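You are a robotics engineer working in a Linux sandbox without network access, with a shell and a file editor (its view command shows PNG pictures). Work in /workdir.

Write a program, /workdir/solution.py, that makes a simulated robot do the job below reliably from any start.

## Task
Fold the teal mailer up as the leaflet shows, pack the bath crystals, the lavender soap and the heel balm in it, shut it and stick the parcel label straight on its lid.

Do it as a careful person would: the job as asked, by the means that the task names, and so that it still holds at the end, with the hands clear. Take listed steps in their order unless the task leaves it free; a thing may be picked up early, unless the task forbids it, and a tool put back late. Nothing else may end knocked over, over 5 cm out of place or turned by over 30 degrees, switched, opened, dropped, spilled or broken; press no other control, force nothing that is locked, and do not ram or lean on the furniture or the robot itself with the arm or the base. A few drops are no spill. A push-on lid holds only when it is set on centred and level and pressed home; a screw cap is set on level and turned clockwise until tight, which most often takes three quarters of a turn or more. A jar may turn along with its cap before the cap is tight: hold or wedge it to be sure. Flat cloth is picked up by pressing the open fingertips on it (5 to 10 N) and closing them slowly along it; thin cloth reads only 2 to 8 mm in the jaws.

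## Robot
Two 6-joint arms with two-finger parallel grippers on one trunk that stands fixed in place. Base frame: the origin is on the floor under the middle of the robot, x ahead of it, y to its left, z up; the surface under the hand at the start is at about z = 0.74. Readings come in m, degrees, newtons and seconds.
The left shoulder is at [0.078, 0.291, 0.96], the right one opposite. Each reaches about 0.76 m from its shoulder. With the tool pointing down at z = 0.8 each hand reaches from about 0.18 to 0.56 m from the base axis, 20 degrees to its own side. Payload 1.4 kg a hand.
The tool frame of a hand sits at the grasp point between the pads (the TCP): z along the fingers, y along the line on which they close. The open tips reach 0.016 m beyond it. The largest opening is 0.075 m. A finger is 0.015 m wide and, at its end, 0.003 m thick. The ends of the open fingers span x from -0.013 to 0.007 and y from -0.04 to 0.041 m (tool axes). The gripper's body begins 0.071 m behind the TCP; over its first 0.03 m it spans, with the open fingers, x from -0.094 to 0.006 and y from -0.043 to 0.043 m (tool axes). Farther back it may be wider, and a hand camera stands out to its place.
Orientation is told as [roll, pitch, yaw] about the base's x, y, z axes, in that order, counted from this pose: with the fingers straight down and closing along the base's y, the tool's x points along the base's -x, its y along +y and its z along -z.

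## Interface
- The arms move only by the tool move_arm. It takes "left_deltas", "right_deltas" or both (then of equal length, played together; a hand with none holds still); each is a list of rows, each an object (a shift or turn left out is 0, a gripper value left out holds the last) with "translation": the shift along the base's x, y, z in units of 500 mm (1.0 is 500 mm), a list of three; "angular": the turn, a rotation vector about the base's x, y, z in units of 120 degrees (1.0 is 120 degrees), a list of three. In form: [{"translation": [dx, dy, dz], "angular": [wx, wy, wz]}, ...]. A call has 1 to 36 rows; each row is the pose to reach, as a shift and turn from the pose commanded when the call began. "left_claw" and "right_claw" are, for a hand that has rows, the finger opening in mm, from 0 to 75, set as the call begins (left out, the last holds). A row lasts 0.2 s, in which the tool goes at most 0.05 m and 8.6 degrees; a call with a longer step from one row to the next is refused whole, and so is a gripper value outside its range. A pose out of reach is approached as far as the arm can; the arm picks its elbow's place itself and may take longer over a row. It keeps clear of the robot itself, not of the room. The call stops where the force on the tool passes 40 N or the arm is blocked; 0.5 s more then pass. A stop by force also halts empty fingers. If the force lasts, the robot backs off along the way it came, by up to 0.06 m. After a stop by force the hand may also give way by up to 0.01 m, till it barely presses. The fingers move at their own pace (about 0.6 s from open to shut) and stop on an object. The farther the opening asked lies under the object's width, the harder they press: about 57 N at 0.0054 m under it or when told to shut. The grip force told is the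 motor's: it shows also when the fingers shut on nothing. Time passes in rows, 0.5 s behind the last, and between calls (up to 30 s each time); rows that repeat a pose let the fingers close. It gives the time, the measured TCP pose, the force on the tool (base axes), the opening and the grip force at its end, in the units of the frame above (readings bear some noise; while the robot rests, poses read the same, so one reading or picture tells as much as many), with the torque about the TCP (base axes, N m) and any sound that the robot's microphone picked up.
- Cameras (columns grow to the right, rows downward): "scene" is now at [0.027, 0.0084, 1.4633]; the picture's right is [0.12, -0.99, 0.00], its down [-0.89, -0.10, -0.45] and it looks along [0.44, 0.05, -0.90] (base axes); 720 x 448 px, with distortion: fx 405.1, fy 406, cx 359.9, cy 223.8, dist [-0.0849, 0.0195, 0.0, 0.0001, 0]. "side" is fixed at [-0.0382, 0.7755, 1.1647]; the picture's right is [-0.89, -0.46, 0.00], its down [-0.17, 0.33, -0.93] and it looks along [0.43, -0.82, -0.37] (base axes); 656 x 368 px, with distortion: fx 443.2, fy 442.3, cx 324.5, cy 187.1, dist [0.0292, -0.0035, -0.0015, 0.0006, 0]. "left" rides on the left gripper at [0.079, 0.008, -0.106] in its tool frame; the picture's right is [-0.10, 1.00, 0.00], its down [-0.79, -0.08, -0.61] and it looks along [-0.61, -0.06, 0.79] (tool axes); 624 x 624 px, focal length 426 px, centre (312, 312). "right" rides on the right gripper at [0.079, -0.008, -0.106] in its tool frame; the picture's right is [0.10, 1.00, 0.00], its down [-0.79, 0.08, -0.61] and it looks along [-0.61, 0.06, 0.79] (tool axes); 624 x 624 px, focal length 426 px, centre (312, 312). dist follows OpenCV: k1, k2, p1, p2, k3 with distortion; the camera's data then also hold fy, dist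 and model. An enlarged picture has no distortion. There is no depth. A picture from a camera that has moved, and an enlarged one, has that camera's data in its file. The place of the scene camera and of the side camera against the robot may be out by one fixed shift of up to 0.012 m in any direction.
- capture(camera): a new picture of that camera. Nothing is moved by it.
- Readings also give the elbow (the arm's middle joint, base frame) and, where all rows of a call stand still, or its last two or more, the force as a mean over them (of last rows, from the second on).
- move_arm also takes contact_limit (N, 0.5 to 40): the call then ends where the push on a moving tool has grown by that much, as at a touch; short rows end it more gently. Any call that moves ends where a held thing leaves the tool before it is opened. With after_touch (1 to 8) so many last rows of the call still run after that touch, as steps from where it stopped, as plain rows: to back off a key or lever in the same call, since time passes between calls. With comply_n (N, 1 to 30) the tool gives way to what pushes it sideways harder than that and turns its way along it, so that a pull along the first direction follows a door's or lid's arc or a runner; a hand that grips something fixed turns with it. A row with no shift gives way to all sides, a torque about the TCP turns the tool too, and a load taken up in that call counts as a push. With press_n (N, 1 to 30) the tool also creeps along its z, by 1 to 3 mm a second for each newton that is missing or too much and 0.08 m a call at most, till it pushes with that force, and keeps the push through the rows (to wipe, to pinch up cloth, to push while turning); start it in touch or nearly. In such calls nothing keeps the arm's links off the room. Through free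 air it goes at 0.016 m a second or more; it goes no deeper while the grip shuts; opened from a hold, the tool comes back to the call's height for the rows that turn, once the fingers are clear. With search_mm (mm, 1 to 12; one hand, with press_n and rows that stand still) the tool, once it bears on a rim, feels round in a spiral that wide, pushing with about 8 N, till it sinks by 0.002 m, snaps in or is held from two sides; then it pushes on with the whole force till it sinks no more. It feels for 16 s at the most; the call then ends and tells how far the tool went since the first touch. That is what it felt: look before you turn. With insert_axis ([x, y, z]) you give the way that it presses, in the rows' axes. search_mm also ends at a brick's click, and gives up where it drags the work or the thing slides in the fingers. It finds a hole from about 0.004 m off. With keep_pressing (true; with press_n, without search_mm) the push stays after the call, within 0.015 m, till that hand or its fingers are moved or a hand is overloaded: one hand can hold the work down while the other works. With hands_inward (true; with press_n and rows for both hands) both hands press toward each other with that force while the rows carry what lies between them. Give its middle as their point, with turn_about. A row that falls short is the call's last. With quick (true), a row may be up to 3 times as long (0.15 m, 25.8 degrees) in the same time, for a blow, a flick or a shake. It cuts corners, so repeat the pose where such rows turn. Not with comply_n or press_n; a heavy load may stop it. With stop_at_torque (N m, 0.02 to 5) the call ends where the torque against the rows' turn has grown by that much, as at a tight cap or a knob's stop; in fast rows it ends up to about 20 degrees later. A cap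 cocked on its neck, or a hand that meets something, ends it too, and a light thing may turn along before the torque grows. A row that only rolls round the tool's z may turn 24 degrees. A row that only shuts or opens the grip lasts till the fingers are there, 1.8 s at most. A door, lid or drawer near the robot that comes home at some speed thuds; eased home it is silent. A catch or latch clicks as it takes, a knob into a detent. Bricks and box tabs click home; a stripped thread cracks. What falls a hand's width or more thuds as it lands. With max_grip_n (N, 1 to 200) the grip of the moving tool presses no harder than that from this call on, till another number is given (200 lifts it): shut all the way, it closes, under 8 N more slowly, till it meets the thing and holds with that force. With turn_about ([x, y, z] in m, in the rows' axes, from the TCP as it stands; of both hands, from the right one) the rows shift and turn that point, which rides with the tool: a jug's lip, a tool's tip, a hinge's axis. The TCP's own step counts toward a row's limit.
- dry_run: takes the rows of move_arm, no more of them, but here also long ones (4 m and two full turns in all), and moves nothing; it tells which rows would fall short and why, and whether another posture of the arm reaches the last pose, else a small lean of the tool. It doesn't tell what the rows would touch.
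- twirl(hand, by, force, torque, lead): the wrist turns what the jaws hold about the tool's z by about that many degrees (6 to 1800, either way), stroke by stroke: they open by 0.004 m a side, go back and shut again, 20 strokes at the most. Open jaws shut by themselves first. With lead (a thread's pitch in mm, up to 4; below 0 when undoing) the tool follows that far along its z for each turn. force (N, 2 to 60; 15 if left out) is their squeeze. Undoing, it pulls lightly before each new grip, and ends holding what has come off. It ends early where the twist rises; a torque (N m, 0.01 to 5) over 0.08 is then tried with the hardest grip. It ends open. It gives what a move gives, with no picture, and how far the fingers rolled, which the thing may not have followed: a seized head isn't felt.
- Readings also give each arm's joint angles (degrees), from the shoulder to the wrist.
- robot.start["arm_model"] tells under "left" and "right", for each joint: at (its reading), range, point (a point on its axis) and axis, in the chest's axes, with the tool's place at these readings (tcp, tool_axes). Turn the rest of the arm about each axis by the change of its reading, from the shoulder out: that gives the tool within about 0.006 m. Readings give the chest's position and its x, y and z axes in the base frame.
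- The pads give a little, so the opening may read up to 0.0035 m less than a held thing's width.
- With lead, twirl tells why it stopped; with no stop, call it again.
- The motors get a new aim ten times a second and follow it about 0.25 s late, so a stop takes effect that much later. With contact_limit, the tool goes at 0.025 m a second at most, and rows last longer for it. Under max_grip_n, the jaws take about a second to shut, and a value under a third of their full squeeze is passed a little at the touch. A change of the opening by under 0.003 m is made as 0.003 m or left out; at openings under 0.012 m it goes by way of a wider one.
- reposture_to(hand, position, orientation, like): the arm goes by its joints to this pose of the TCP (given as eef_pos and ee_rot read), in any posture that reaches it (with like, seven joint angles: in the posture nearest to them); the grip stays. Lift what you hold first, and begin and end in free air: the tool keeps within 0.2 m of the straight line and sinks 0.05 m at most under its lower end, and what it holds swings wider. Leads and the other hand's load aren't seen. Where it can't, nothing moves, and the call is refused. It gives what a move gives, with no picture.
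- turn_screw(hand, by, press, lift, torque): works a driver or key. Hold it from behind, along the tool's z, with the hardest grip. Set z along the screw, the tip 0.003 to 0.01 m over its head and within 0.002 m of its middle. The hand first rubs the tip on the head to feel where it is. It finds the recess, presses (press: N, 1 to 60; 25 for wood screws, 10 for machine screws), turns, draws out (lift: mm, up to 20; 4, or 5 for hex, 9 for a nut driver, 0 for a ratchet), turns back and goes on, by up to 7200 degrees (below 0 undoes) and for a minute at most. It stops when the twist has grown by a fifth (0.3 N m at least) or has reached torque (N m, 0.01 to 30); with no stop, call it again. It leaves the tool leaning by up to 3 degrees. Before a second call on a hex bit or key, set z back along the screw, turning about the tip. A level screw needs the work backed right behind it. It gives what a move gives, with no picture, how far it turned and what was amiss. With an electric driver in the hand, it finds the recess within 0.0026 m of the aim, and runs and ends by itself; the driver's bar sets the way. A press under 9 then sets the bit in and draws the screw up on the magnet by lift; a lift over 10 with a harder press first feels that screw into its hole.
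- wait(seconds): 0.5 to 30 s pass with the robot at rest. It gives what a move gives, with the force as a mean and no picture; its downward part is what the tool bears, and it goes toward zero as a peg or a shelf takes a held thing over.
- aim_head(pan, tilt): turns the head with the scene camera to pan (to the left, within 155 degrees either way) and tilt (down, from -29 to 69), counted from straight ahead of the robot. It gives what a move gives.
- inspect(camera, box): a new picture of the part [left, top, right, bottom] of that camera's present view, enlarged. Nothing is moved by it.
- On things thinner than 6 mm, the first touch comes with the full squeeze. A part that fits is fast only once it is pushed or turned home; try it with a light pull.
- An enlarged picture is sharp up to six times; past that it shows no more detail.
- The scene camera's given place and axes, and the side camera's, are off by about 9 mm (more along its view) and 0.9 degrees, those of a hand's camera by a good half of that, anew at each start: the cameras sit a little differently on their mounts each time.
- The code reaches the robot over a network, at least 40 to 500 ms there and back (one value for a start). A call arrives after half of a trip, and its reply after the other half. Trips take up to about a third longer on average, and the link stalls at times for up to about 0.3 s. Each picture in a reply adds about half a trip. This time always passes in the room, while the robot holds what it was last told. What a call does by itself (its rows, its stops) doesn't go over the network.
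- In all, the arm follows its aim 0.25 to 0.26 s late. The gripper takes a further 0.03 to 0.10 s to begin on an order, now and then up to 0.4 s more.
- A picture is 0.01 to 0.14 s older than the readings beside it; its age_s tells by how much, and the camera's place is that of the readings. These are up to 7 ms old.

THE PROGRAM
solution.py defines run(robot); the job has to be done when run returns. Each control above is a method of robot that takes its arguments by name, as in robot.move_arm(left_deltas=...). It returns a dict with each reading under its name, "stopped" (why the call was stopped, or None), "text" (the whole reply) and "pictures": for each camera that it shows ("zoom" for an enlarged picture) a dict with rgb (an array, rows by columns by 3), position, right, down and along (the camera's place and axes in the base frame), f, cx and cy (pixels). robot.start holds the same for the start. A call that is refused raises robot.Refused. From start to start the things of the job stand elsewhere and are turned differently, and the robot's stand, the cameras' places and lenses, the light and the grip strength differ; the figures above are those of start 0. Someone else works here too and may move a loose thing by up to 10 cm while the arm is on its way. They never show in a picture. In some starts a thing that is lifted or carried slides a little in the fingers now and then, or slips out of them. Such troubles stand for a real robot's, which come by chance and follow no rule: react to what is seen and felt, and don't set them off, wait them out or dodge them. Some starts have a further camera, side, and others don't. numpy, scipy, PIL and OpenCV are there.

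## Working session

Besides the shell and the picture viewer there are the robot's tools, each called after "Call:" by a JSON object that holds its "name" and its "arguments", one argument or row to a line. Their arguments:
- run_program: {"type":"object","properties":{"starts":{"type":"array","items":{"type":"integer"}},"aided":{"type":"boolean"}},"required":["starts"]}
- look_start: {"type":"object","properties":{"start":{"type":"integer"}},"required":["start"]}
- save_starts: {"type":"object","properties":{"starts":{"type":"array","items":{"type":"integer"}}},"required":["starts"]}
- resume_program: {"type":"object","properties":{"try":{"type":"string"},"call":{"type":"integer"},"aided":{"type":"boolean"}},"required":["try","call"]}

Start 0 reads:
time_s: 0.0
left_eef_pos: [0.2992, 0.1468, 1.0181]
left_ee_rot: [-0.6, -0.1, -0.1]
left_ft_force: [0.0, 0.5, -0.5]
left_torque: [-0.03, -0.01, 0.05]
left_gripper_width: 0.075
left_grasp_force: 0.0
left_joint angles: [28.2, 11.3, 0.0, 83.5, 84.9, 89.5, 28.0]
left_elbow: [0.1231, 0.2659, 1.219]
right_eef_pos: [0.2641, -0.0646, 0.9981]
right_ee_rot: [0.6, 0.0, 0.3]
right_ft_force: [0.3, 0.0, -0.6]
right_torque: [0.01, 0.02, 0.02]
right_gripper_width: 0.075
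right_grasp_force: 0.1
right_joint angles: [43.3, 15.3, 0.0, 83.2, 81.2, 89.5, 43.1]
right_elbow: [0.1248, -0.2391, 1.215]
chest position: [0.0001, -0.0, 0.9599]
chest axes: [[1.0, 0.0004, 0.0], [-0.0004, 1.0, 0.0], [0.0, 0.0, 1.0]]
head pan, tilt: [6.6, 63.6]
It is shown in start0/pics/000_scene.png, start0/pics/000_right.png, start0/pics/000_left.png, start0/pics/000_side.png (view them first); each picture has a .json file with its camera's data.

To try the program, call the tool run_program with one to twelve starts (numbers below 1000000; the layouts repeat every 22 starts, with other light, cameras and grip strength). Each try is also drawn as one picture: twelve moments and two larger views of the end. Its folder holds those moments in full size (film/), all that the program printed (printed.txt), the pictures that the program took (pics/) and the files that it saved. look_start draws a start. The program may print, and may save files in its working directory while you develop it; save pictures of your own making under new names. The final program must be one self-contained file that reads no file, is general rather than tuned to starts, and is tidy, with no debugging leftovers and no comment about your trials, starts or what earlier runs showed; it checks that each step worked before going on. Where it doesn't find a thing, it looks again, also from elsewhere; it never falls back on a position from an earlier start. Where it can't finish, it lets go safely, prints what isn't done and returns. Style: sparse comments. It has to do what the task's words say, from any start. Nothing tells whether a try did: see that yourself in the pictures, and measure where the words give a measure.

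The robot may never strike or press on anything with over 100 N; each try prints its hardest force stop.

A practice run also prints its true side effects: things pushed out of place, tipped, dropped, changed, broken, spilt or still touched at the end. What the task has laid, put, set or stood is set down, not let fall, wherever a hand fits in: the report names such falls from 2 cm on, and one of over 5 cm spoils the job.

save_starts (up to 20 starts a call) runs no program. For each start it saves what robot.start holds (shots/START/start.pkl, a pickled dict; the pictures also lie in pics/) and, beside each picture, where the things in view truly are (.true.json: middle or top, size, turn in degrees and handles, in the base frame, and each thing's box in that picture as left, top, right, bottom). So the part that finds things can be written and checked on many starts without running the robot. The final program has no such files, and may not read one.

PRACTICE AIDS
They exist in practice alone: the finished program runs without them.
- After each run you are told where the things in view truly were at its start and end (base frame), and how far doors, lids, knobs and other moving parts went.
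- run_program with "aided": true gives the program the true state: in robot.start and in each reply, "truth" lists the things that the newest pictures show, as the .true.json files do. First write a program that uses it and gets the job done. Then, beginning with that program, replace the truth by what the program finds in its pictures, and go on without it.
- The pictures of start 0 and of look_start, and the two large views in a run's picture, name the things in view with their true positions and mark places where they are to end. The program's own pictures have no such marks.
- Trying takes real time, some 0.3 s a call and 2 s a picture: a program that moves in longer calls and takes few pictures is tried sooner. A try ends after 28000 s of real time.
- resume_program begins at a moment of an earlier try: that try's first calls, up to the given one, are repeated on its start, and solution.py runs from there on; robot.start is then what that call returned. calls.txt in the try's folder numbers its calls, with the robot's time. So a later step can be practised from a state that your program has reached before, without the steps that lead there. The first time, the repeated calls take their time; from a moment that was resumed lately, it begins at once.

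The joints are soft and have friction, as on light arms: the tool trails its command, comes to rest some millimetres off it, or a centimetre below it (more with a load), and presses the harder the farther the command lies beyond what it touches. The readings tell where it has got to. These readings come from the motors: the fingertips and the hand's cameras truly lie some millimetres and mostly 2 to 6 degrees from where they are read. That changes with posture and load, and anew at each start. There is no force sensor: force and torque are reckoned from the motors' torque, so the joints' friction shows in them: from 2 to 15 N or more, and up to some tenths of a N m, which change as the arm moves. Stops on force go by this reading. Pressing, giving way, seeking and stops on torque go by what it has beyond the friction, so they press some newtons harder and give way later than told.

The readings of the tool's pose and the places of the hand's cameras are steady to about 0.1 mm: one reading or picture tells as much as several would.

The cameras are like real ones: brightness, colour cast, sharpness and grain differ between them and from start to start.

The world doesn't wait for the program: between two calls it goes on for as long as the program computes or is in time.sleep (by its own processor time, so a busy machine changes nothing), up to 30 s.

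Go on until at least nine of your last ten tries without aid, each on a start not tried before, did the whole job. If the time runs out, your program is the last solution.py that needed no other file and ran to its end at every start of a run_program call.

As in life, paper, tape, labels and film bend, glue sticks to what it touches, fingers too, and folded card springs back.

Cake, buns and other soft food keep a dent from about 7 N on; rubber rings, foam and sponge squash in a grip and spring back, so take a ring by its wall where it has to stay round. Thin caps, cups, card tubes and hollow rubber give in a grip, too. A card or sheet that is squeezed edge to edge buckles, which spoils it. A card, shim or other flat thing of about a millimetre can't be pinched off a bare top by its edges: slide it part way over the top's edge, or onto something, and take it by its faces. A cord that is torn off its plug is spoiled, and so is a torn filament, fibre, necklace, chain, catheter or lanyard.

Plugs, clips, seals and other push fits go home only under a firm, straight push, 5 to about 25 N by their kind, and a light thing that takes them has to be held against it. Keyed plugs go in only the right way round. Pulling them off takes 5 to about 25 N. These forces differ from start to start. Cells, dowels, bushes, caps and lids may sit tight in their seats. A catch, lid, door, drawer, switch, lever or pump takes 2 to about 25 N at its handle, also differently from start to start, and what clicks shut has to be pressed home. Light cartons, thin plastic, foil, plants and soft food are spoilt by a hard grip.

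```bash
cd /workdir; ls -laR . | head -60; cat start0/pics/*.json; nproc; free -g; python3 -V
```

```text
.:
total 16
drwxr-xr-x  4 agent agent 4096 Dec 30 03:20 .
drwxr-xr-x 22 root  root  4096 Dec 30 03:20 ..
drwxr-xr-x  2 agent agent 4096 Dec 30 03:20 pics
drwxr-xr-x  3 agent agent 4096 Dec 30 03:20 start0

./pics:
total 8
drwxr-xr-x 2 agent agent 4096 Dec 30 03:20 .
drwxr-xr-x 4 agent agent 4096 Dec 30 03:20 ..

./start0:
total 12
drwxr-xr-x 3 agent agent 4096 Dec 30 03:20 .
drwxr-xr-x 4 agent agent 4096 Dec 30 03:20 ..
drwxr-xr-x 2 agent agent 4096 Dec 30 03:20 pics

./start0/pics:
total 1924
drwxr-xr-x 2 agent agent   4096 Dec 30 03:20 .
drwxr-xr-x 3 agent agent   4096 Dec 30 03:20 ..
-rw-r--r-- 1 agent agent    200 Jan  1  1970 000_left.json
-rw-r--r-- 1 agent agent 516180 Jan  1  1970 000_left.png
-rw-r--r-- 1 agent agent    197 Jan  1  1970 000_right.json
-rw-r--r-- 1 agent agent 574109 Jan  1  1970 000_right.png
-rw-r--r-- 1 agent agent    269 Jan  1  1970 000_scene.json
-rw-r--r-- 1 agent agent 452441 Jan  1  1970 000_scene.png
-rw-r--r-- 1 agent agent    276 Jan  1  1970 000_side.json
-rw-r--r-- 1 agent agent 392901 Jan  1  1970 000_side.png
{"position": [0.2189, 0.1555, 1.1245], "right": [0.0995, 0.9949, -0.0094], "down": [0.7865, -0.0729, 0.6133], "along": [0.6096, -0.0684, -0.7897], "f": 426.3, "cx": 312.0, "cy": 312.0, "age_s": 0.112}{"position": [0.1848, -0.0739, 1.104], "right": [-0.1021, 0.9947, 0.0109], "down": [0.7873, 0.0741, 0.6121], "along": [0.608, 0.0711, -0.7907], "f": 426.3, "cx": 312.0, "cy": 312.0, "age_s": 0.107}{"position": [0.027, 0.0084, 1.4633], "right": [0.1154, -0.9933, 0.0], "down": [-0.8896, -0.1033, -0.445], "along": [0.442, 0.0513, -0.8956], "f": 405.1, "cx": 359.9, "cy": 223.8, "fy": 406.0, "dist": [-0.0849, 0.0195, 0.0, 0.0001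, 0], "model": "radial", "age_s": 0.11}{"position": [-0.0382, 0.7755, 1.1647], "right": [-0.8855, -0.4646, 0.0], "down": [-0.1708, 0.3255, -0.93], "along": [0.4321, -0.8235, -0.3676], "f": 443.2, "cx": 324.5, "cy": 187.1, "fy": 442.3, "dist": [0.0292, -0.0035, -0.0015, 0.0006, 0], "model": "radial", "age_s": 0.13}2
               total        used        free      shared  buff/cache   available
Mem:               3           0           3           0           0           3
Swap:              0           0           0
Python 3.13.15
```

View /workdir/start0/pics/000_scene.png

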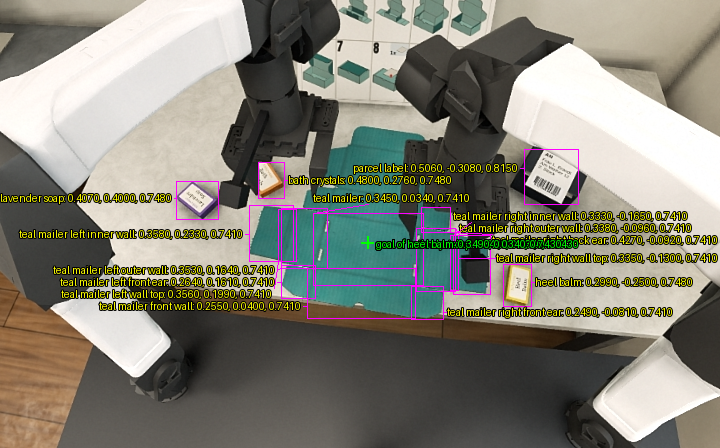

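View /workdir/start0/pics/000_right.png

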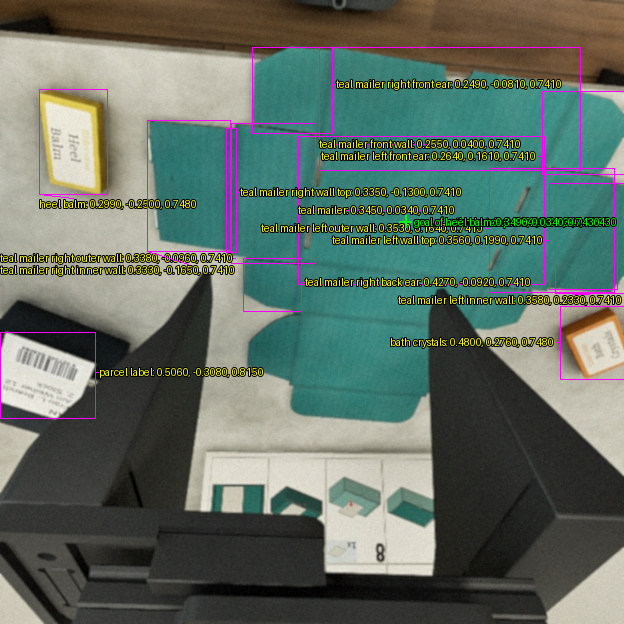

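View /workdir/start0/pics/000_left.png

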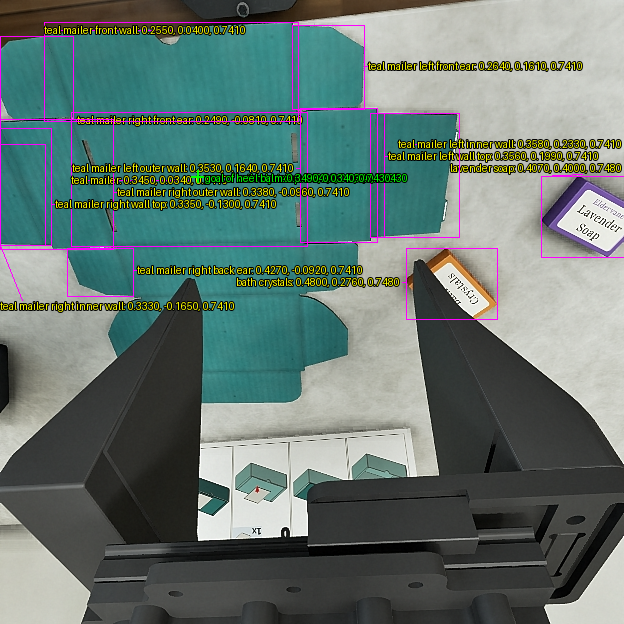

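View /workdir/start0/pics/000_side.png

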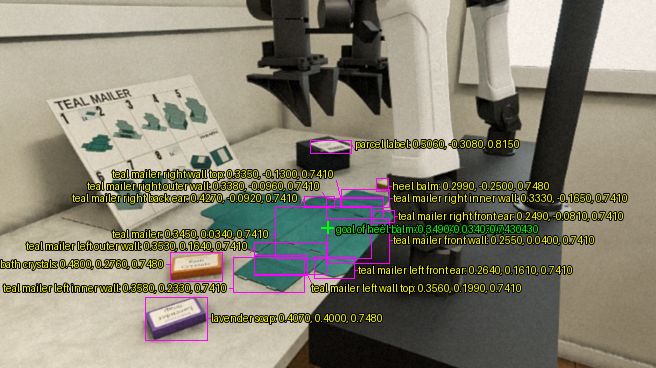

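Call:
{"name": "save_starts", "arguments": {
  "starts": [0,1,2,3,4,5,6,7,8,9,10,11,12,13,14,15,16,17,18,19]
}}

```text
shots/0: start.pkl, pics/000_scene.true.json, pics/000_right.true.json, pics/000_left.true.json, pics/000_side.true.json
shots/1: start.pkl, pics/000_scene.true.json, pics/000_right.true.json, pics/000_left.true.json, pics/000_side.true.json
shots/2: start.pkl, pics/000_scene.true.json, pics/000_right.true.json, pics/000_left.true.json, pics/000_side.true.json
shots/3: start.pkl, pics/000_scene.true.json, pics/000_right.true.json, pics/000_left.true.json, pics/000_side.true.json
shots/4: start.pkl, pics/000_scene.true.json, pics/000_right.true.json, pics/000_left.true.json, pics/000_side.true.json
shots/5: start.pkl, pics/000_scene.true.json, pics/000_right.true.json, pics/000_left.true.json, pics/000_side.true.json
shots/6: start.pkl, pics/000_scene.true.json, pics/000_right.true.json, pics/000_left.true.json, pics/000_side.true.json
shots/7: start.pkl, pics/000_scene.true.json, pics/000_right.true.json, pics/000_left.true.json, pics/000_side.true.json
shots/8: start.pkl, pics/000_scene.true.json, pics/000_right.true.json, pics/000_left.true.json, pics/000_side.true.json
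shots/9: start.pkl, pics/000_scene.true.json, pics/000_right.true.json, pics/000_left.true.json, pics/000_side.true.json
shots/10: start.pkl, pics/000_scene.true.json, pics/000_right.true.json, pics/000_left.true.json, pics/000_side.true.json
shots/11: start.pkl, pics/000_scene.true.json, pics/000_right.true.json, pics/000_left.true.json, pics/000_side.true.json
shots/12: start.pkl, pics/000_scene.true.json, pics/000_right.true.json, pics/000_left.true.json, pics/000_side.true.json
shots/13: start.pkl, pics/000_scene.true.json, pics/000_right.true.json, pics/000_left.true.json, pics/000_side.true.json
shots/14: start.pkl, pics/000_scene.true.json, pics/000_right.true.json, pics/000_left.true.json, pics/000_side.true.json
shots/15: start.pkl, pics/000_scene.true.json, pics/000_right.true.json, pics/000_left.true.json, pics/000_side.true.json
shots/16: start.pkl, pics/000_scene.true.json, pics/000_right.true.json, pics/000_left.true.json, pics/000_side.true.json
shots/17: start.pkl, pics/000_scene.true.json, pics/000_right.true.json, pics/000_left.true.json, pics/000_side.true.json
shots/18: start.pkl, pics/000_scene.true.json, pics/000_right.true.json, pics/000_left.true.json, pics/000_side.true.json
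shots/19: start.pkl, pics/000_scene.true.json, pics/000_right.true.json, pics/000_left.true.json, pics/000_side.true.json
```

```bash
cd /workdir; ls -la shots/0 shots/0/pics; cat shots/0/pics/000_scene.true.json; echo; python3 -c "
import pickle
s=pickle.load(open('shots/0/start.pkl','rb'))
for k,v in s.items():
    if k=='pictures':
        for c,p in v.items(): print(c,{a:(b if a!='rgb' else b.shape) for a,b in p.items()})
    else: print(k,':',v)
"; pip list 2>/dev/null
```

```text
shots/0:
total 3952
drwxr-xr-x  3 agent agent    4096 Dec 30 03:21 .
drwxr-xr-x 22 agent agent    4096 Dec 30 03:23 ..
drwxr-xr-x  2 agent agent    4096 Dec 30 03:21 pics
-rw-r--r--  1 agent agent 4033455 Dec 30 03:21 start.pkl

shots/0/pics:
total 1916
drwxr-xr-x 2 agent agent   4096 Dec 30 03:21 .
drwxr-xr-x 3 agent agent   4096 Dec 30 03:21 ..
-rw-r--r-- 1 agent agent    200 Jan  1  1970 000_left.json
-rw-r--r-- 1 agent agent 509085 Jan  1  1970 000_left.png
-rw-r--r-- 1 agent agent   3274 Jan  1  1970 000_left.true.json
-rw-r--r-- 1 agent agent    197 Jan  1  1970 000_right.json
-rw-r--r-- 1 agent agent 580469 Jan  1  1970 000_right.png
-rw-r--r-- 1 agent agent   3312 Jan  1  1970 000_right.true.json
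-rw-r--r-- 1 agent agent    269 Jan  1  1970 000_scene.json
-rw-r--r-- 1 agent agent 439601 Jan  1  1970 000_scene.png
-rw-r--r-- 1 agent agent   3349 Jan  1  1970 000_scene.true.json
-rw-r--r-- 1 agent agent    276 Jan  1  1970 000_side.json
-rw-r--r-- 1 agent agent 384877 Jan  1  1970 000_side.png
-rw-r--r-- 1 agent agent   3349 Jan  1  1970 000_side.true.json
{"time_s": 0.0, "things": [{"name": "teal mailer", "centre": [0.345, 0.034, 0.741], "size": [0.196, 0.118, 0.003], "yaw": -94.0, "tilt": 0, "foot_top_z": [0.74, 0.743], "box": [313, 213, 423, 285]}, {"name": "bath crystals", "centre": [0.48, 0.276, 0.748], "size": [0.085, 0.052, 0.016], "yaw": -140.0, "tilt": 0, "foot_top_z": [0.74, 0.756], "box": [258, 162, 284, 198]}, {"name": "teal mailer inside", "top": [0.349, 0.034, 0.743], "size": [0.152, 0.091], "yaw": -94.0}, {"name": "lavender soap", "centre": [0.407, 0.4, 0.748], "size": [0.075, 0.048, 0.017], "yaw": 60.0, "tilt": 0, "foot_top_z": [0.74, 0.757], "box": [176, 181, 218, 219]}, {"name": "heel balm", "centre": [0.299, -0.25, 0.748], "size": [0.07, 0.04, 0.016], "yaw": -10.0, "tilt": 0, "foot_top_z": [0.74, 0.756], "box": [503, 264, 531, 306]}, {"name": "parcel label", "centre": [0.506, -0.308, 0.815], "size": [0.076, 0.1, 0.0], "yaw": -117.0, "tilt": 0, "foot_top_z": [0.814, 0.816], "box": [524, 149, 578, 204]}, {"name": "teal mailer right front ear", "centre": [0.249, -0.081, 0.741], "handles": [[0.252, -0.102, 0.741]], "moves": "turns", "axis": [-1.0, 0.06, 0.0], "pivot": [0.249, -0.055, 0.741], "now": -0.0, "shut_open": [90.0, 0.0], "box": [411, 286, 443, 319]}, {"name": "teal mailer right outer wall", "centre": [0.338, -0.096, 0.741], "moves": "turns", "axis": [-1.0, 0.06, 0.0], "pivot": [0.339, -0.064, 0.741], "now": -0.0, "shut_open": [90.0, 0.0], "box":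 [416, 228, 455, 291]}, {"name": "teal mailer right wall top", "centre": [0.335, -0.13, 0.741], "moves": "turns", "axis": [-1.0, 0.06, 0.0], "pivot": [0.336, -0.127, 0.741], "now": 0.0, "shut_open": [90.0, 0.0], "box": [450, 235, 458, 290]}, {"name": "teal mailer front wall", "centre": [0.255, 0.04, 0.741], "moves": "turns", "axis": [0.06, 1.0, 0.0], "pivot": [0.287, 0.038, 0.741], "now": 0.0, "shut_open": [90.0, 0.0], "box": [307, 268, 415, 318]}, {"name": "teal mailer left front ear", "centre": [0.264, 0.161, 0.741], "handles": [[0.269, 0.181, 0.741]], "moves": "turns", "axis": [1.0, -0.06, 0.0], "pivot": [0.26, 0.134, 0.741], "now": -0.0, "shut_open": [90.0, 0.0], "box": [281, 265, 315, 298]}, {"name": "teal mailer left outer wall", "centre": [0.353, 0.164, 0.741], "moves": "turns", "axis": [1.0, -0.06, 0.0], "pivot": [0.351, 0.132, 0.741], "now": -0.0, "shut_open": [90.0, 0.0], "box": [281, 208, 327, 268]}, {"name": "teal mailer right inner wall", "centre": [0.333, -0.165, 0.741], "handles": [[0.332, -0.188, 0.741]], "moves": "turns", "axis": [-1.0, 0.06, 0.0], "pivot": [0.335, -0.134, 0.741], "now": 0.0, "shut_open": [90.0, 0.0], "box": [453, 235, 490, 294]}, {"name": "teal mailer left wall top", "centre": [0.356, 0.199, 0.741], "moves": "turns", "axis": [1.0, -0.06, 0.0], "pivot": [0.355, 0.195, 0.741], "now": 0.0, "shut_open": [90.0, 0.0], "box": [278, 209, 296, 261]}, {"name": "teal mailer left inner wall", "centre": [0.358, 0.233, 0.741], "handles": [[0.359, 0.256, 0.741]], "moves": "turns", "axis": [1.0, -0.06, 0.0], "pivot": [0.356, 0.202, 0.741], "now": 0.0, "shut_open": [90.0, 0.0], "box": [249, 205, 293, 261]}, {"name": "teal mailer right back ear", "centre": [0.427, -0.092, 0.741], "handles": [[0.422, -0.113, 0.741]], "moves": "turns", "axis": [-1.0, 0.06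, 0.0], "pivot": [0.431, -0.066, 0.741], "now": 0.0, "shut_open": [90.0, 0.0], "box": [421, 207, 450, 232]}]}
stopped : None
text : time_s: 0.0
left_eef_pos: [0.2992, 0.1468, 1.0181]
left_ee_rot: [-0.6, -0.1, -0.1]
left_ft_force: [0.0, 0.5, -0.5]
left_torque: [-0.03, -0.01, 0.05]
left_gripper_width: 0.075
left_grasp_force: 0.0
left_joint angles: [28.2, 11.3, 0.0, 83.5, 84.9, 89.5, 28.0]
left_elbow: [0.1231, 0.2659, 1.219]
right_eef_pos: [0.2641, -0.0646, 0.9981]
right_ee_rot: [0.6, 0.0, 0.3]
right_ft_force: [0.3, 0.0, -0.6]
right_torque: [0.01, 0.02, 0.02]
right_gripper_width: 0.075
right_grasp_force: 0.1
right_joint angles: [43.3, 15.3, 0.0, 83.2, 81.2, 89.5, 43.1]
right_elbow: [0.1248, -0.2391, 1.215]
chest position: [0.0001, -0.0, 0.9599]
chest axes: [[1.0, 0.0004, 0.0], [-0.0004, 1.0, 0.0], [0.0, 0.0, 1.0]]
head pan, tilt: [6.6, 63.6]
time_s : 0.0
left_eef_pos : [0.2992, 0.1468, 1.0181]
left_ee_rot : [-0.6, -0.1, -0.1]
left_ft_force : [0.0, 0.5, -0.5]
left_torque : [-0.03, -0.01, 0.05]
left_gripper_width : 0.075
left_grasp_force : 0.0
left_joint angles : [28.2, 11.3, 0.0, 83.5, 84.9, 89.5, 28.0]
left_elbow : [0.1231, 0.2659, 1.219]
right_eef_pos : [0.2641, -0.0646, 0.9981]
right_ee_rot : [0.6, 0.0, 0.3]
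right_ft_force : [0.3, 0.0, -0.6]
right_torque : [0.01, 0.02, 0.02]
right_gripper_width : 0.075
right_grasp_force : 0.1
right_joint angles : [43.3, 15.3, 0.0, 83.2, 81.2, 89.5, 43.1]
right_elbow : [0.1248, -0.2391, 1.215]
chest position : [0.0001, -0.0, 0.9599]
chest axes : [[1.0, 0.0004, 0.0], [-0.0004, 1.0, 0.0], [0.0, 0.0, 1.0]]
head pan, tilt : [6.6, 63.6]
scene {'position': array([0.027 , 0.0084, 1.4633]), 'right': array([ 0.1154, -0.9933,  0.    ]), 'down': array([-0.8896, -0.1033, -0.445 ]), 'along': array([ 0.442 ,  0.0513, -0.8956]), 'f': 405.1, 'cx': 359.9, 'cy': 223.8, 'fy': 406.0, 'dist': array([-0.0849,  0.0195,  0.    ,  0.0001,  0.    ]), 'model': 'radial', 'age_s': 0.11, 'rgb': (448, 720, 3)}
right {'position': array([ 0.1848, -0.0739,  1.104 ]), 'right': array([-0.1021,  0.9947,  0.0109]), 'down': array([0.7873, 0.0741, 0.6121]), 'along': array([ 0.608 ,  0.0711, -0.7907]), 'f': 426.3, 'cx': 312.0, 'cy': 312.0, 'age_s': 0.107, 'rgb': (624, 624, 3)}
left {'position': array([0.2189, 0.1555, 1.1245]), 'right': array([ 0.0995,  0.9949, -0.0094]), 'down': array([ 0.7865, -0.0729,  0.6133]), 'along': array([ 0.6096, -0.0684, -0.7897]), 'f': 426.3, 'cx': 312.0, 'cy': 312.0, 'age_s': 0.112, 'rgb': (624, 624, 3)}
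side {'position': array([-0.0382,  0.7755,  1.1647]), 'right': array([-0.8855, -0.4646,  0.    ]), 'down': array([-0.1708,  0.3255, -0.93  ]), 'along': array([ 0.4321, -0.8235, -0.3676]), 'f': 443.2, 'cx': 324.5, 'cy': 187.1, 'fy': 442.3, 'dist': array([ 0.0292, -0.0035, -0.0015,  0.0006,  0.    ]), 'model': 'radial', 'age_s': 0.13, 'rgb': (368, 656, 3)}
arm_model : {'left': {'at': [28.2, 11.25, 0.0, 83.49, 84.93, 89.51, 28.04], 'range': [[-148.0, 173.0], [-88.0, 118.0], [0.0, 0.0], [2.0, 175.0], [-88.0, 88.0], [2.0, 178.0], [-118.0, 118.0]], 'point': [[0.06, 0.3, -0.0409], [0.0776, 0.2905, 0.0], [0.0776, 0.2905, 0.0], [0.123, 0.2662, 0.2589], [0.3426, 0.1485, 0.2985], [0.3778, 0.1296, 0.2247], [0.343, 0.1479, 0.1892]], 'axis': [[0.0, 0.0, -1.0], [0.4725, 0.8813, 0.0], [0.0, 0.0, 0.0], [0.4725, 0.8813, 0.0], [0.4725, 0.8813, 0.0], [0.8813, -0.4725, 0.0058], [-0.0011, 0.0103, 0.9999]], 'slides': [False, False, False, False, False, False, False], 'tcp': [0.2992, 0.1467, 0.0581], 'tool_axes': [[-1.0, 0.0028, -0.0011], [0.0028, 0.9999, -0.0103], [0.0011, -0.0103, -0.9999]]}, 'right': {'at': [43.3, 15.26, 0.0, 83.17, 81.21, 89.54, 43.05], 'range': [[-148.0, 173.0], [-88.0, 118.0], [0.0, 0.0], [2.0, 175.0], [-88.0, 88.0], [2.0, 178.0], [-118.0, 118.0]], 'point': [[0.06, -0.3, -0.0409], [0.0745, -0.2863, 0.0], [0.0745, -0.2863, 0.0], [0.1251, -0.2386, 0.2547], [0.3079, -0.0664, 0.2781], [0.337, -0.039, 0.2044], [0.3082, -0.0657, 0.1688]], 'axis': [[0.0, 0.0, 1.0], [-0.6858, 0.7278, 0.0], [0.0, 0.0, 0.0], [-0.6858, 0.7278, 0.0], [-0.6858, 0.7278, 0.0], [-0.7278, -0.6858, -0.0064], [-0.0009, 0.0102, -0.9999]], 'slides': [False, False, False, False, False, False, False], 'tcp': [0.2641, -0.0646, 0.0379], 'tool_axes': [[-1.0, -0.0043, 0.0008], [-0.0043, 0.9999, 0.0102], [-0.0009, 0.0102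, -0.9999]]}}
```

```bash
cd /workdir; cat > summ.py <<'E'
import json,glob,pickle
for s in range(20):
    T={}
    for f in glob.glob(f'shots/{s}/pics/*.true.json'):
        for t in json.load(open(f))['things']: T[t['name']]=t
    st=pickle.load(open(f'shots/{s}/start.pkl','rb'))
    print('---',s,list(st['pictures']),st['head pan, tilt'], st['chest position'], st['pictures']['scene']['position'])
    for n,t in T.items():
        if 'size' in t: print('  ',n,t.get('centre',t.get('top')),t['size'],t['yaw'],t.get('foot_top_z'))
E
python3 summ.py
```

```text
--- 0 ['scene', 'right', 'left', 'side'] [6.6, 63.6] [0.0001, -0.0, 0.9599] [0.027  0.0084 1.4633]
   teal mailer [0.345, 0.034, 0.741] [0.196, 0.118, 0.003] -94.0 [0.74, 0.743]
   bath crystals [0.48, 0.276, 0.748] [0.085, 0.052, 0.016] -140.0 [0.74, 0.756]
   teal mailer inside [0.349, 0.034, 0.743] [0.152, 0.091] -94.0 None
   lavender soap [0.407, 0.4, 0.748] [0.075, 0.048, 0.017] 60.0 [0.74, 0.757]
   heel balm [0.299, -0.25, 0.748] [0.07, 0.04, 0.016] -10.0 [0.74, 0.756]
   parcel label [0.506, -0.308, 0.815] [0.076, 0.1, 0.0] -117.0 [0.814, 0.816]
--- 1 ['scene', 'right', 'left', 'side'] [10.4, 50.3] [0.0001, 0.0002, 0.96] [0.045  0.0166 1.4826]
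   teal mailer [0.469, -0.024, 0.742] [0.196, 0.118, 0.003] -88.0 [0.74, 0.743]
   bath crystals [0.651, 0.196, 0.748] [0.085, 0.052, 0.016] 172.0 [0.74, 0.756]
   teal mailer inside [0.473, -0.024, 0.743] [0.152, 0.091] -88.0 None
   lavender soap [0.399, 0.313, 0.748] [0.075, 0.048, 0.017] 39.0 [0.74, 0.757]
   heel balm [0.417, -0.327, 0.748] [0.07, 0.04, 0.016] 36.0 [0.74, 0.756]
   parcel label [0.643, -0.303, 0.815] [0.076, 0.1, 0.0] -100.0 [0.814, 0.816]
--- 2 ['scene', 'right', 'left', 'side'] [-9.3, 56.7] [0.0001, 0.0001, 0.9599] [ 0.0369 -0.0136  1.4728]
   teal mailer [0.46, -0.075, 0.741] [0.196, 0.118, 0.003] -110.0 [0.74, 0.743]
   bath crystals [0.606, 0.224, 0.748] [0.085, 0.052, 0.016] -6.0 [0.74, 0.756]
   teal mailer inside [0.463, -0.077, 0.743] [0.152, 0.091] -110.0 None
   lavender soap [0.464, 0.207, 0.748] [0.075, 0.048, 0.017] 101.0 [0.74, 0.757]
   heel balm [0.33, -0.368, 0.748] [0.07, 0.04, 0.016] -67.0 [0.74, 0.756]
   parcel label [0.554, -0.35, 0.815] [0.076, 0.1, 0.0] -91.0 [0.814, 0.816]
--- 3 ['scene', 'right', 'left', 'side'] [9.1, 58.9] [-0.0001, -0.0, 0.96] [0.0337 0.0128 1.4696]
   teal mailer [0.436, 0.049, 0.741] [0.196, 0.118, 0.003] -120.0 [0.74, 0.743]
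   bath crystals [0.625, 0.349, 0.748] [0.085, 0.052, 0.016] -175.0 [0.74, 0.756]
   teal mailer inside [0.44, 0.047, 0.743] [0.152, 0.091] -120.0 None
   lavender soap [0.386, 0.401, 0.748] [0.075, 0.048, 0.017] 61.0 [0.74, 0.757]
   heel balm [0.377, -0.28, 0.748] [0.07, 0.04, 0.016] 94.0 [0.74, 0.756]
   parcel label [0.518, -0.328, 0.815] [0.076, 0.1, 0.0] -87.0 [0.814, 0.816]
--- 4 ['scene', 'right', 'left', 'side'] [8.2, 51.0] [0.0, -0.0001, 0.96] [0.0446 0.0131 1.4815]
   teal mailer [0.464, 0.093, 0.741] [0.196, 0.118, 0.003] -56.0 [0.74, 0.743]
   bath crystals [0.656, 0.384, 0.748] [0.085, 0.052, 0.016] 33.0 [0.74, 0.756]
   teal mailer inside [0.468, 0.095, 0.743] [0.152, 0.091] -56.0 None
   lavender soap [0.532, 0.432, 0.748] [0.075, 0.048, 0.017] -21.0 [0.74, 0.757]
   heel balm [0.447, -0.185, 0.748] [0.07, 0.04, 0.016] -79.0 [0.74, 0.756]
   parcel label [0.682, -0.272, 0.815] [0.076, 0.1, 0.0] -62.0 [0.814, 0.816]
--- 5 ['scene', 'right', 'left', 'side'] [-2.0, 59.4] [-0.0001, 0.0, 0.9598] [ 0.0338 -0.0028  1.4688]
   teal mailer [0.426, 0.035, 0.741] [0.196, 0.118, 0.003] -93.0 [0.74, 0.743]
   bath crystals [0.585, 0.248, 0.748] [0.085, 0.052, 0.016] -57.0 [0.74, 0.756]
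   teal mailer inside [0.43, 0.034, 0.743] [0.152, 0.091] -93.0 None
   lavender soap [0.321, 0.247, 0.748] [0.075, 0.048, 0.017] 111.0 [0.74, 0.757]
   heel balm [0.381, -0.253, 0.748] [0.07, 0.04, 0.016] -150.0 [0.74, 0.756]
   parcel label [0.454, -0.389, 0.815] [0.076, 0.1, 0.0] -111.0 [0.814, 0.816]
--- 6 ['scene', 'right', 'left', 'side'] [0.3, 59.1] [-0.0, -0.0, 0.9599] [3.4400e-02 3.0000e-04 1.4694e+00]
   teal mailer [0.402, 0.114, 0.741] [0.196, 0.118, 0.003] -119.0 [0.74, 0.743]
   bath crystals [0.573, 0.451, 0.748] [0.085, 0.052, 0.016] -167.0 [0.74, 0.756]
   teal mailer inside [0.406, 0.113, 0.743] [0.152, 0.091] -119.0 None
   lavender soap [0.671, 0.297, 0.748] [0.075, 0.048, 0.017] 116.0 [0.74, 0.757]
   heel balm [0.565, -0.14, 0.748] [0.07, 0.04, 0.016] -167.0 [0.74, 0.756]
   parcel label [0.571, -0.278, 0.815] [0.076, 0.1, 0.0] -122.0 [0.814, 0.816]
   label feeder [0.599, -0.295, 0.777] [0.12, 0.118, 0.075] -122.0 [0.74, 0.815]
--- 7 ['scene', 'right', 'left', 'side'] [0.3, 55.2] [0.0001, -0.0, 0.9601] [4.0100e-02 4.0000e-04 1.4751e+00]
   teal mailer [0.43, 0.1, 0.741] [0.196, 0.118, 0.003] -117.0 [0.74, 0.743]
   bath crystals [0.449, 0.386, 0.748] [0.085, 0.052, 0.016] 62.0 [0.74, 0.756]
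   teal mailer inside [0.434, 0.098, 0.743] [0.152, 0.091] -117.0 None
   lavender soap [0.645, 0.344, 0.748] [0.075, 0.048, 0.017] -28.0 [0.74, 0.757]
   heel balm [0.379, -0.383, 0.748] [0.07, 0.04, 0.016] -79.0 [0.74, 0.756]
   parcel label [0.536, -0.32, 0.815] [0.076, 0.1, 0.0] -86.0 [0.814, 0.816]
   label feeder [0.569, -0.318, 0.777] [0.12, 0.118, 0.075] -86.0 [0.74, 0.815]
--- 8 ['scene', 'right', 'left', 'side'] [12.4, 61.7] [0.0001, -0.0, 0.9599] [0.0285 0.0164 1.4657]
   teal mailer [0.362, 0.006, 0.741] [0.196, 0.118, 0.003] -74.0 [0.74, 0.743]
   bath crystals [0.54, 0.295, 0.748] [0.085, 0.052, 0.016] -168.0 [0.74, 0.756]
   teal mailer inside [0.366, 0.007, 0.743] [0.152, 0.091] -74.0 None
   lavender soap [0.41, 0.428, 0.748] [0.075, 0.048, 0.017] 11.0 [0.74, 0.757]
   heel balm [0.413, -0.346, 0.748] [0.07, 0.04, 0.016] 74.0 [0.74, 0.756]
   parcel label [0.529, -0.183, 0.815] [0.076, 0.1, 0.0] -119.0 [0.814, 0.816]
--- 9 ['scene', 'right', 'left', 'side'] [-3.0, 50.4] [0.0, -0.0002, 0.9598] [ 0.0463 -0.0048  1.4825]
   teal mailer [0.392, 0.098, 0.741] [0.196, 0.118, 0.003] -94.0 [0.74, 0.743]
   bath crystals [0.552, 0.483, 0.748] [0.085, 0.052, 0.016] 148.0 [0.74, 0.756]
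   teal mailer inside [0.396, 0.098, 0.743] [0.152, 0.091] -94.0 None
   lavender soap [0.58, 0.33, 0.748] [0.075, 0.048, 0.017] 148.0 [0.74, 0.757]
   heel balm [0.462, -0.228, 0.748] [0.07, 0.04, 0.016] -18.0 [0.74, 0.756]
   parcel label [0.587, -0.288, 0.815] [0.076, 0.1, 0.0] -50.0 [0.814, 0.816]
   label feeder [0.612, -0.267, 0.777] [0.12, 0.118, 0.075] -50.0 [0.74, 0.815]
--- 10 ['scene', 'right', 'left', 'side'] [11.5, 61.3] [-0.0001, -0.0001, 0.96] [0.0296 0.0153 1.4663]
   teal mailer [0.444, 0.053, 0.741] [0.196, 0.118, 0.003] -88.0 [0.74, 0.743]
   bath crystals [0.582, 0.31, 0.748] [0.085, 0.052, 0.016] 137.0 [0.74, 0.756]
   teal mailer inside [0.448, 0.053, 0.743] [0.152, 0.091] -88.0 None
   lavender soap [0.416, 0.357, 0.748] [0.075, 0.048, 0.017] 74.0 [0.74, 0.757]
   heel balm [0.434, -0.247, 0.748] [0.07, 0.04, 0.016] -126.0 [0.74, 0.756]
   parcel label [0.551, -0.366, 0.815] [0.076, 0.1, 0.0] -120.0 [0.814, 0.816]
--- 11 ['scene', 'right', 'left', 'side'] [0.9, 56.9] [0.0001, -0.0, 0.96] [3.7600e-02 1.3000e-03 1.4725e+00]
   teal mailer [0.405, -0.035, 0.741] [0.196, 0.118, 0.003] -113.0 [0.74, 0.743]
   bath crystals [0.538, 0.255, 0.748] [0.085, 0.052, 0.016] -107.0 [0.74, 0.756]
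   teal mailer inside [0.409, -0.037, 0.743] [0.152, 0.091] -113.0 None
   lavender soap [0.568, 0.365, 0.748] [0.075, 0.048, 0.017] 87.0 [0.74, 0.757]
   heel balm [0.463, -0.506, 0.748] [0.07, 0.04, 0.016] 0.0 [0.74, 0.756]
   parcel label [0.649, -0.329, 0.815] [0.076, 0.1, 0.0] -84.0 [0.814, 0.816]
--- 12 ['scene', 'right', 'left', 'side'] [7.3, 61.0] [0.0001, 0.0001, 0.9599] [0.0309 0.0098 1.4668]
   teal mailer [0.425, 0.105, 0.741] [0.196, 0.118, 0.003] -120.0 [0.74, 0.743]
   bath crystals [0.507, 0.407, 0.748] [0.085, 0.052, 0.016] -57.0 [0.74, 0.756]
   teal mailer inside [0.428, 0.103, 0.743] [0.152, 0.091] -120.0 None
   lavender soap [0.335, 0.398, 0.748] [0.075, 0.048, 0.017] -18.0 [0.74, 0.757]
   heel balm [0.342, -0.211, 0.748] [0.07, 0.04, 0.016] -136.0 [0.74, 0.756]
   parcel label [0.487, -0.25, 0.815] [0.076, 0.1, 0.0] -57.0 [0.814, 0.816]
   label feeder [0.515, -0.232, 0.777] [0.12, 0.118, 0.075] -57.0 [0.74, 0.815]
--- 13 ['scene', 'right', 'left', 'side'] [-21.9, 52.1] [-0.0001, 0.0, 0.96] [ 0.0378 -0.0337  1.4798]
   teal mailer [0.404, -0.062, 0.741] [0.196, 0.118, 0.003] -84.0 [0.74, 0.743]
   bath crystals [0.575, 0.251, 0.748] [0.085, 0.052, 0.016] -56.0 [0.74, 0.756]
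   teal mailer inside [0.408, -0.061, 0.743] [0.152, 0.091] -84.0 None
   lavender soap [0.444, 0.21, 0.748] [0.075, 0.048, 0.017] -40.0 [0.74, 0.757]
   heel balm [0.333, -0.357, 0.748] [0.07, 0.04, 0.016] -93.0 [0.74, 0.756]
   parcel label [0.56, -0.291, 0.815] [0.076, 0.1, 0.0] -108.0 [0.814, 0.816]
   label feeder [0.592, -0.301, 0.777] [0.12, 0.118, 0.075] -108.0 [0.74, 0.815]
--- 14 ['scene', 'right', 'left', 'side'] [-4.1, 58.1] [0.0001, -0.0, 0.9601] [ 0.0357 -0.0058  1.4708]
   teal mailer [0.41, 0.072, 0.741] [0.196, 0.118, 0.003] -103.0 [0.74, 0.743]
   bath crystals [0.462, 0.385, 0.748] [0.085, 0.052, 0.016] -147.0 [0.74, 0.756]
   teal mailer inside [0.414, 0.071, 0.743] [0.152, 0.091] -103.0 None
   lavender soap [0.606, 0.334, 0.748] [0.075, 0.048, 0.017] -55.0 [0.74, 0.757]
   heel balm [0.338, -0.334, 0.748] [0.07, 0.04, 0.016] -79.0 [0.74, 0.756]
   parcel label [0.565, -0.228, 0.815] [0.076, 0.1, 0.0] -118.0 [0.814, 0.816]
--- 15 ['scene', 'right', 'left', 'side'] [-1.7, 57.8] [-0.0, 0.0001, 0.9598] [ 0.0362 -0.0024  1.4712]
   teal mailer [0.393, 0.082, 0.741] [0.196, 0.118, 0.003] -95.0 [0.74, 0.743]
   bath crystals [0.651, 0.321, 0.748] [0.085, 0.052, 0.016] -24.0 [0.74, 0.756]
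   teal mailer inside [0.397, 0.082, 0.743] [0.152, 0.091] -95.0 None
   lavender soap [0.468, 0.389, 0.748] [0.075, 0.048, 0.017] -75.0 [0.74, 0.757]
   heel balm [0.445, -0.248, 0.748] [0.07, 0.04, 0.016] -52.0 [0.74, 0.756]
   parcel label [0.605, -0.317, 0.815] [0.076, 0.1, 0.0] -65.0 [0.814, 0.816]
--- 16 ['scene', 'right', 'left', 'side'] [5.7, 59.6] [0.0002, -0.0001, 0.96] [0.0333 0.008  1.4687]
   teal mailer [0.459, 0.049, 0.741] [0.196, 0.118, 0.003] -107.0 [0.74, 0.743]
   bath crystals [0.663, 0.353, 0.748] [0.085, 0.052, 0.016] 122.0 [0.74, 0.756]
   teal mailer inside [0.462, 0.048, 0.743] [0.152, 0.091] -107.0 None
   lavender soap [0.348, 0.304, 0.748] [0.075, 0.048, 0.017] 152.0 [0.74, 0.757]
   heel balm [0.346, -0.333, 0.748] [0.07, 0.04, 0.016] -159.0 [0.74, 0.756]
   parcel label [0.539, -0.324, 0.815] [0.076, 0.1, 0.0] -81.0 [0.814, 0.816]
--- 17 ['scene', 'right', 'left', 'side'] [1.3, 58.8] [-0.0002, -0.0001, 0.9601] [0.0348 0.0018 1.4697]
   teal mailer [0.373, 0.115, 0.741] [0.196, 0.118, 0.003] -100.0 [0.74, 0.743]
   bath crystals [0.596, 0.306, 0.748] [0.085, 0.052, 0.016] 131.0 [0.74, 0.756]
   teal mailer inside [0.377, 0.115, 0.743] [0.152, 0.091] -100.0 None
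   lavender soap [0.46, 0.4, 0.748] [0.075, 0.048, 0.017] 144.0 [0.74, 0.757]
   heel balm [0.4, -0.212, 0.748] [0.07, 0.04, 0.016] 107.0 [0.74, 0.756]
   parcel label [0.563, -0.302, 0.815] [0.076, 0.1, 0.0] -52.0 [0.814, 0.816]
--- 18 ['scene', 'right', 'left', 'side'] [16.2, 59.5] [0.0001, -0.0001, 0.96] [0.0306 0.0223 1.4687]
   teal mailer [0.428, 0.13, 0.741] [0.196, 0.118, 0.003] -83.0 [0.74, 0.743]
   bath crystals [0.658, 0.394, 0.748] [0.085, 0.052, 0.016] 46.0 [0.74, 0.756]
   teal mailer inside [0.432, 0.13, 0.743] [0.152, 0.091] -83.0 None
   lavender soap [0.404, 0.451, 0.748] [0.075, 0.048, 0.017] -23.0 [0.74, 0.757]
   heel balm [0.339, -0.203, 0.748] [0.07, 0.04, 0.016] 144.0 [0.74, 0.756]
   parcel label [0.581, -0.113, 0.815] [0.076, 0.1, 0.0] -109.0 [0.814, 0.816]
--- 19 ['scene', 'right', 'left', 'side'] [-1.2, 59.1] [0.0, -0.0001, 0.9599] [ 0.0343 -0.0017  1.4693]
   teal mailer [0.397, 0.082, 0.741] [0.196, 0.118, 0.003] -83.0 [0.74, 0.743]
   bath crystals [0.613, 0.298, 0.748] [0.085, 0.052, 0.016] 31.0 [0.74, 0.756]
   teal mailer inside [0.401, 0.082, 0.743] [0.152, 0.091] -83.0 None
   lavender soap [0.356, 0.384, 0.748] [0.075, 0.048, 0.017] 139.0 [0.74, 0.757]
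   heel balm [0.457, -0.302, 0.748] [0.07, 0.04, 0.016] -37.0 [0.74, 0.756]
   parcel label [0.59, -0.223, 0.815] [0.076, 0.1, 0.0] -98.0 [0.814, 0.816]
```

```bash
cd /workdir; python3 -c "
import cv2,numpy as np
for k in range(2):
    ims=[cv2.resize(cv2.imread(f'shots/{s}/pics/000_scene.png'),(600,373)) for s in range(k*9,k*9+9)]
    cv2.imwrite(f'pics/m{k}.png',np.vstack([np.hstack(ims[i*3:i*3+3]) for i in range(3)]))
"
```

```text
(no output)
```

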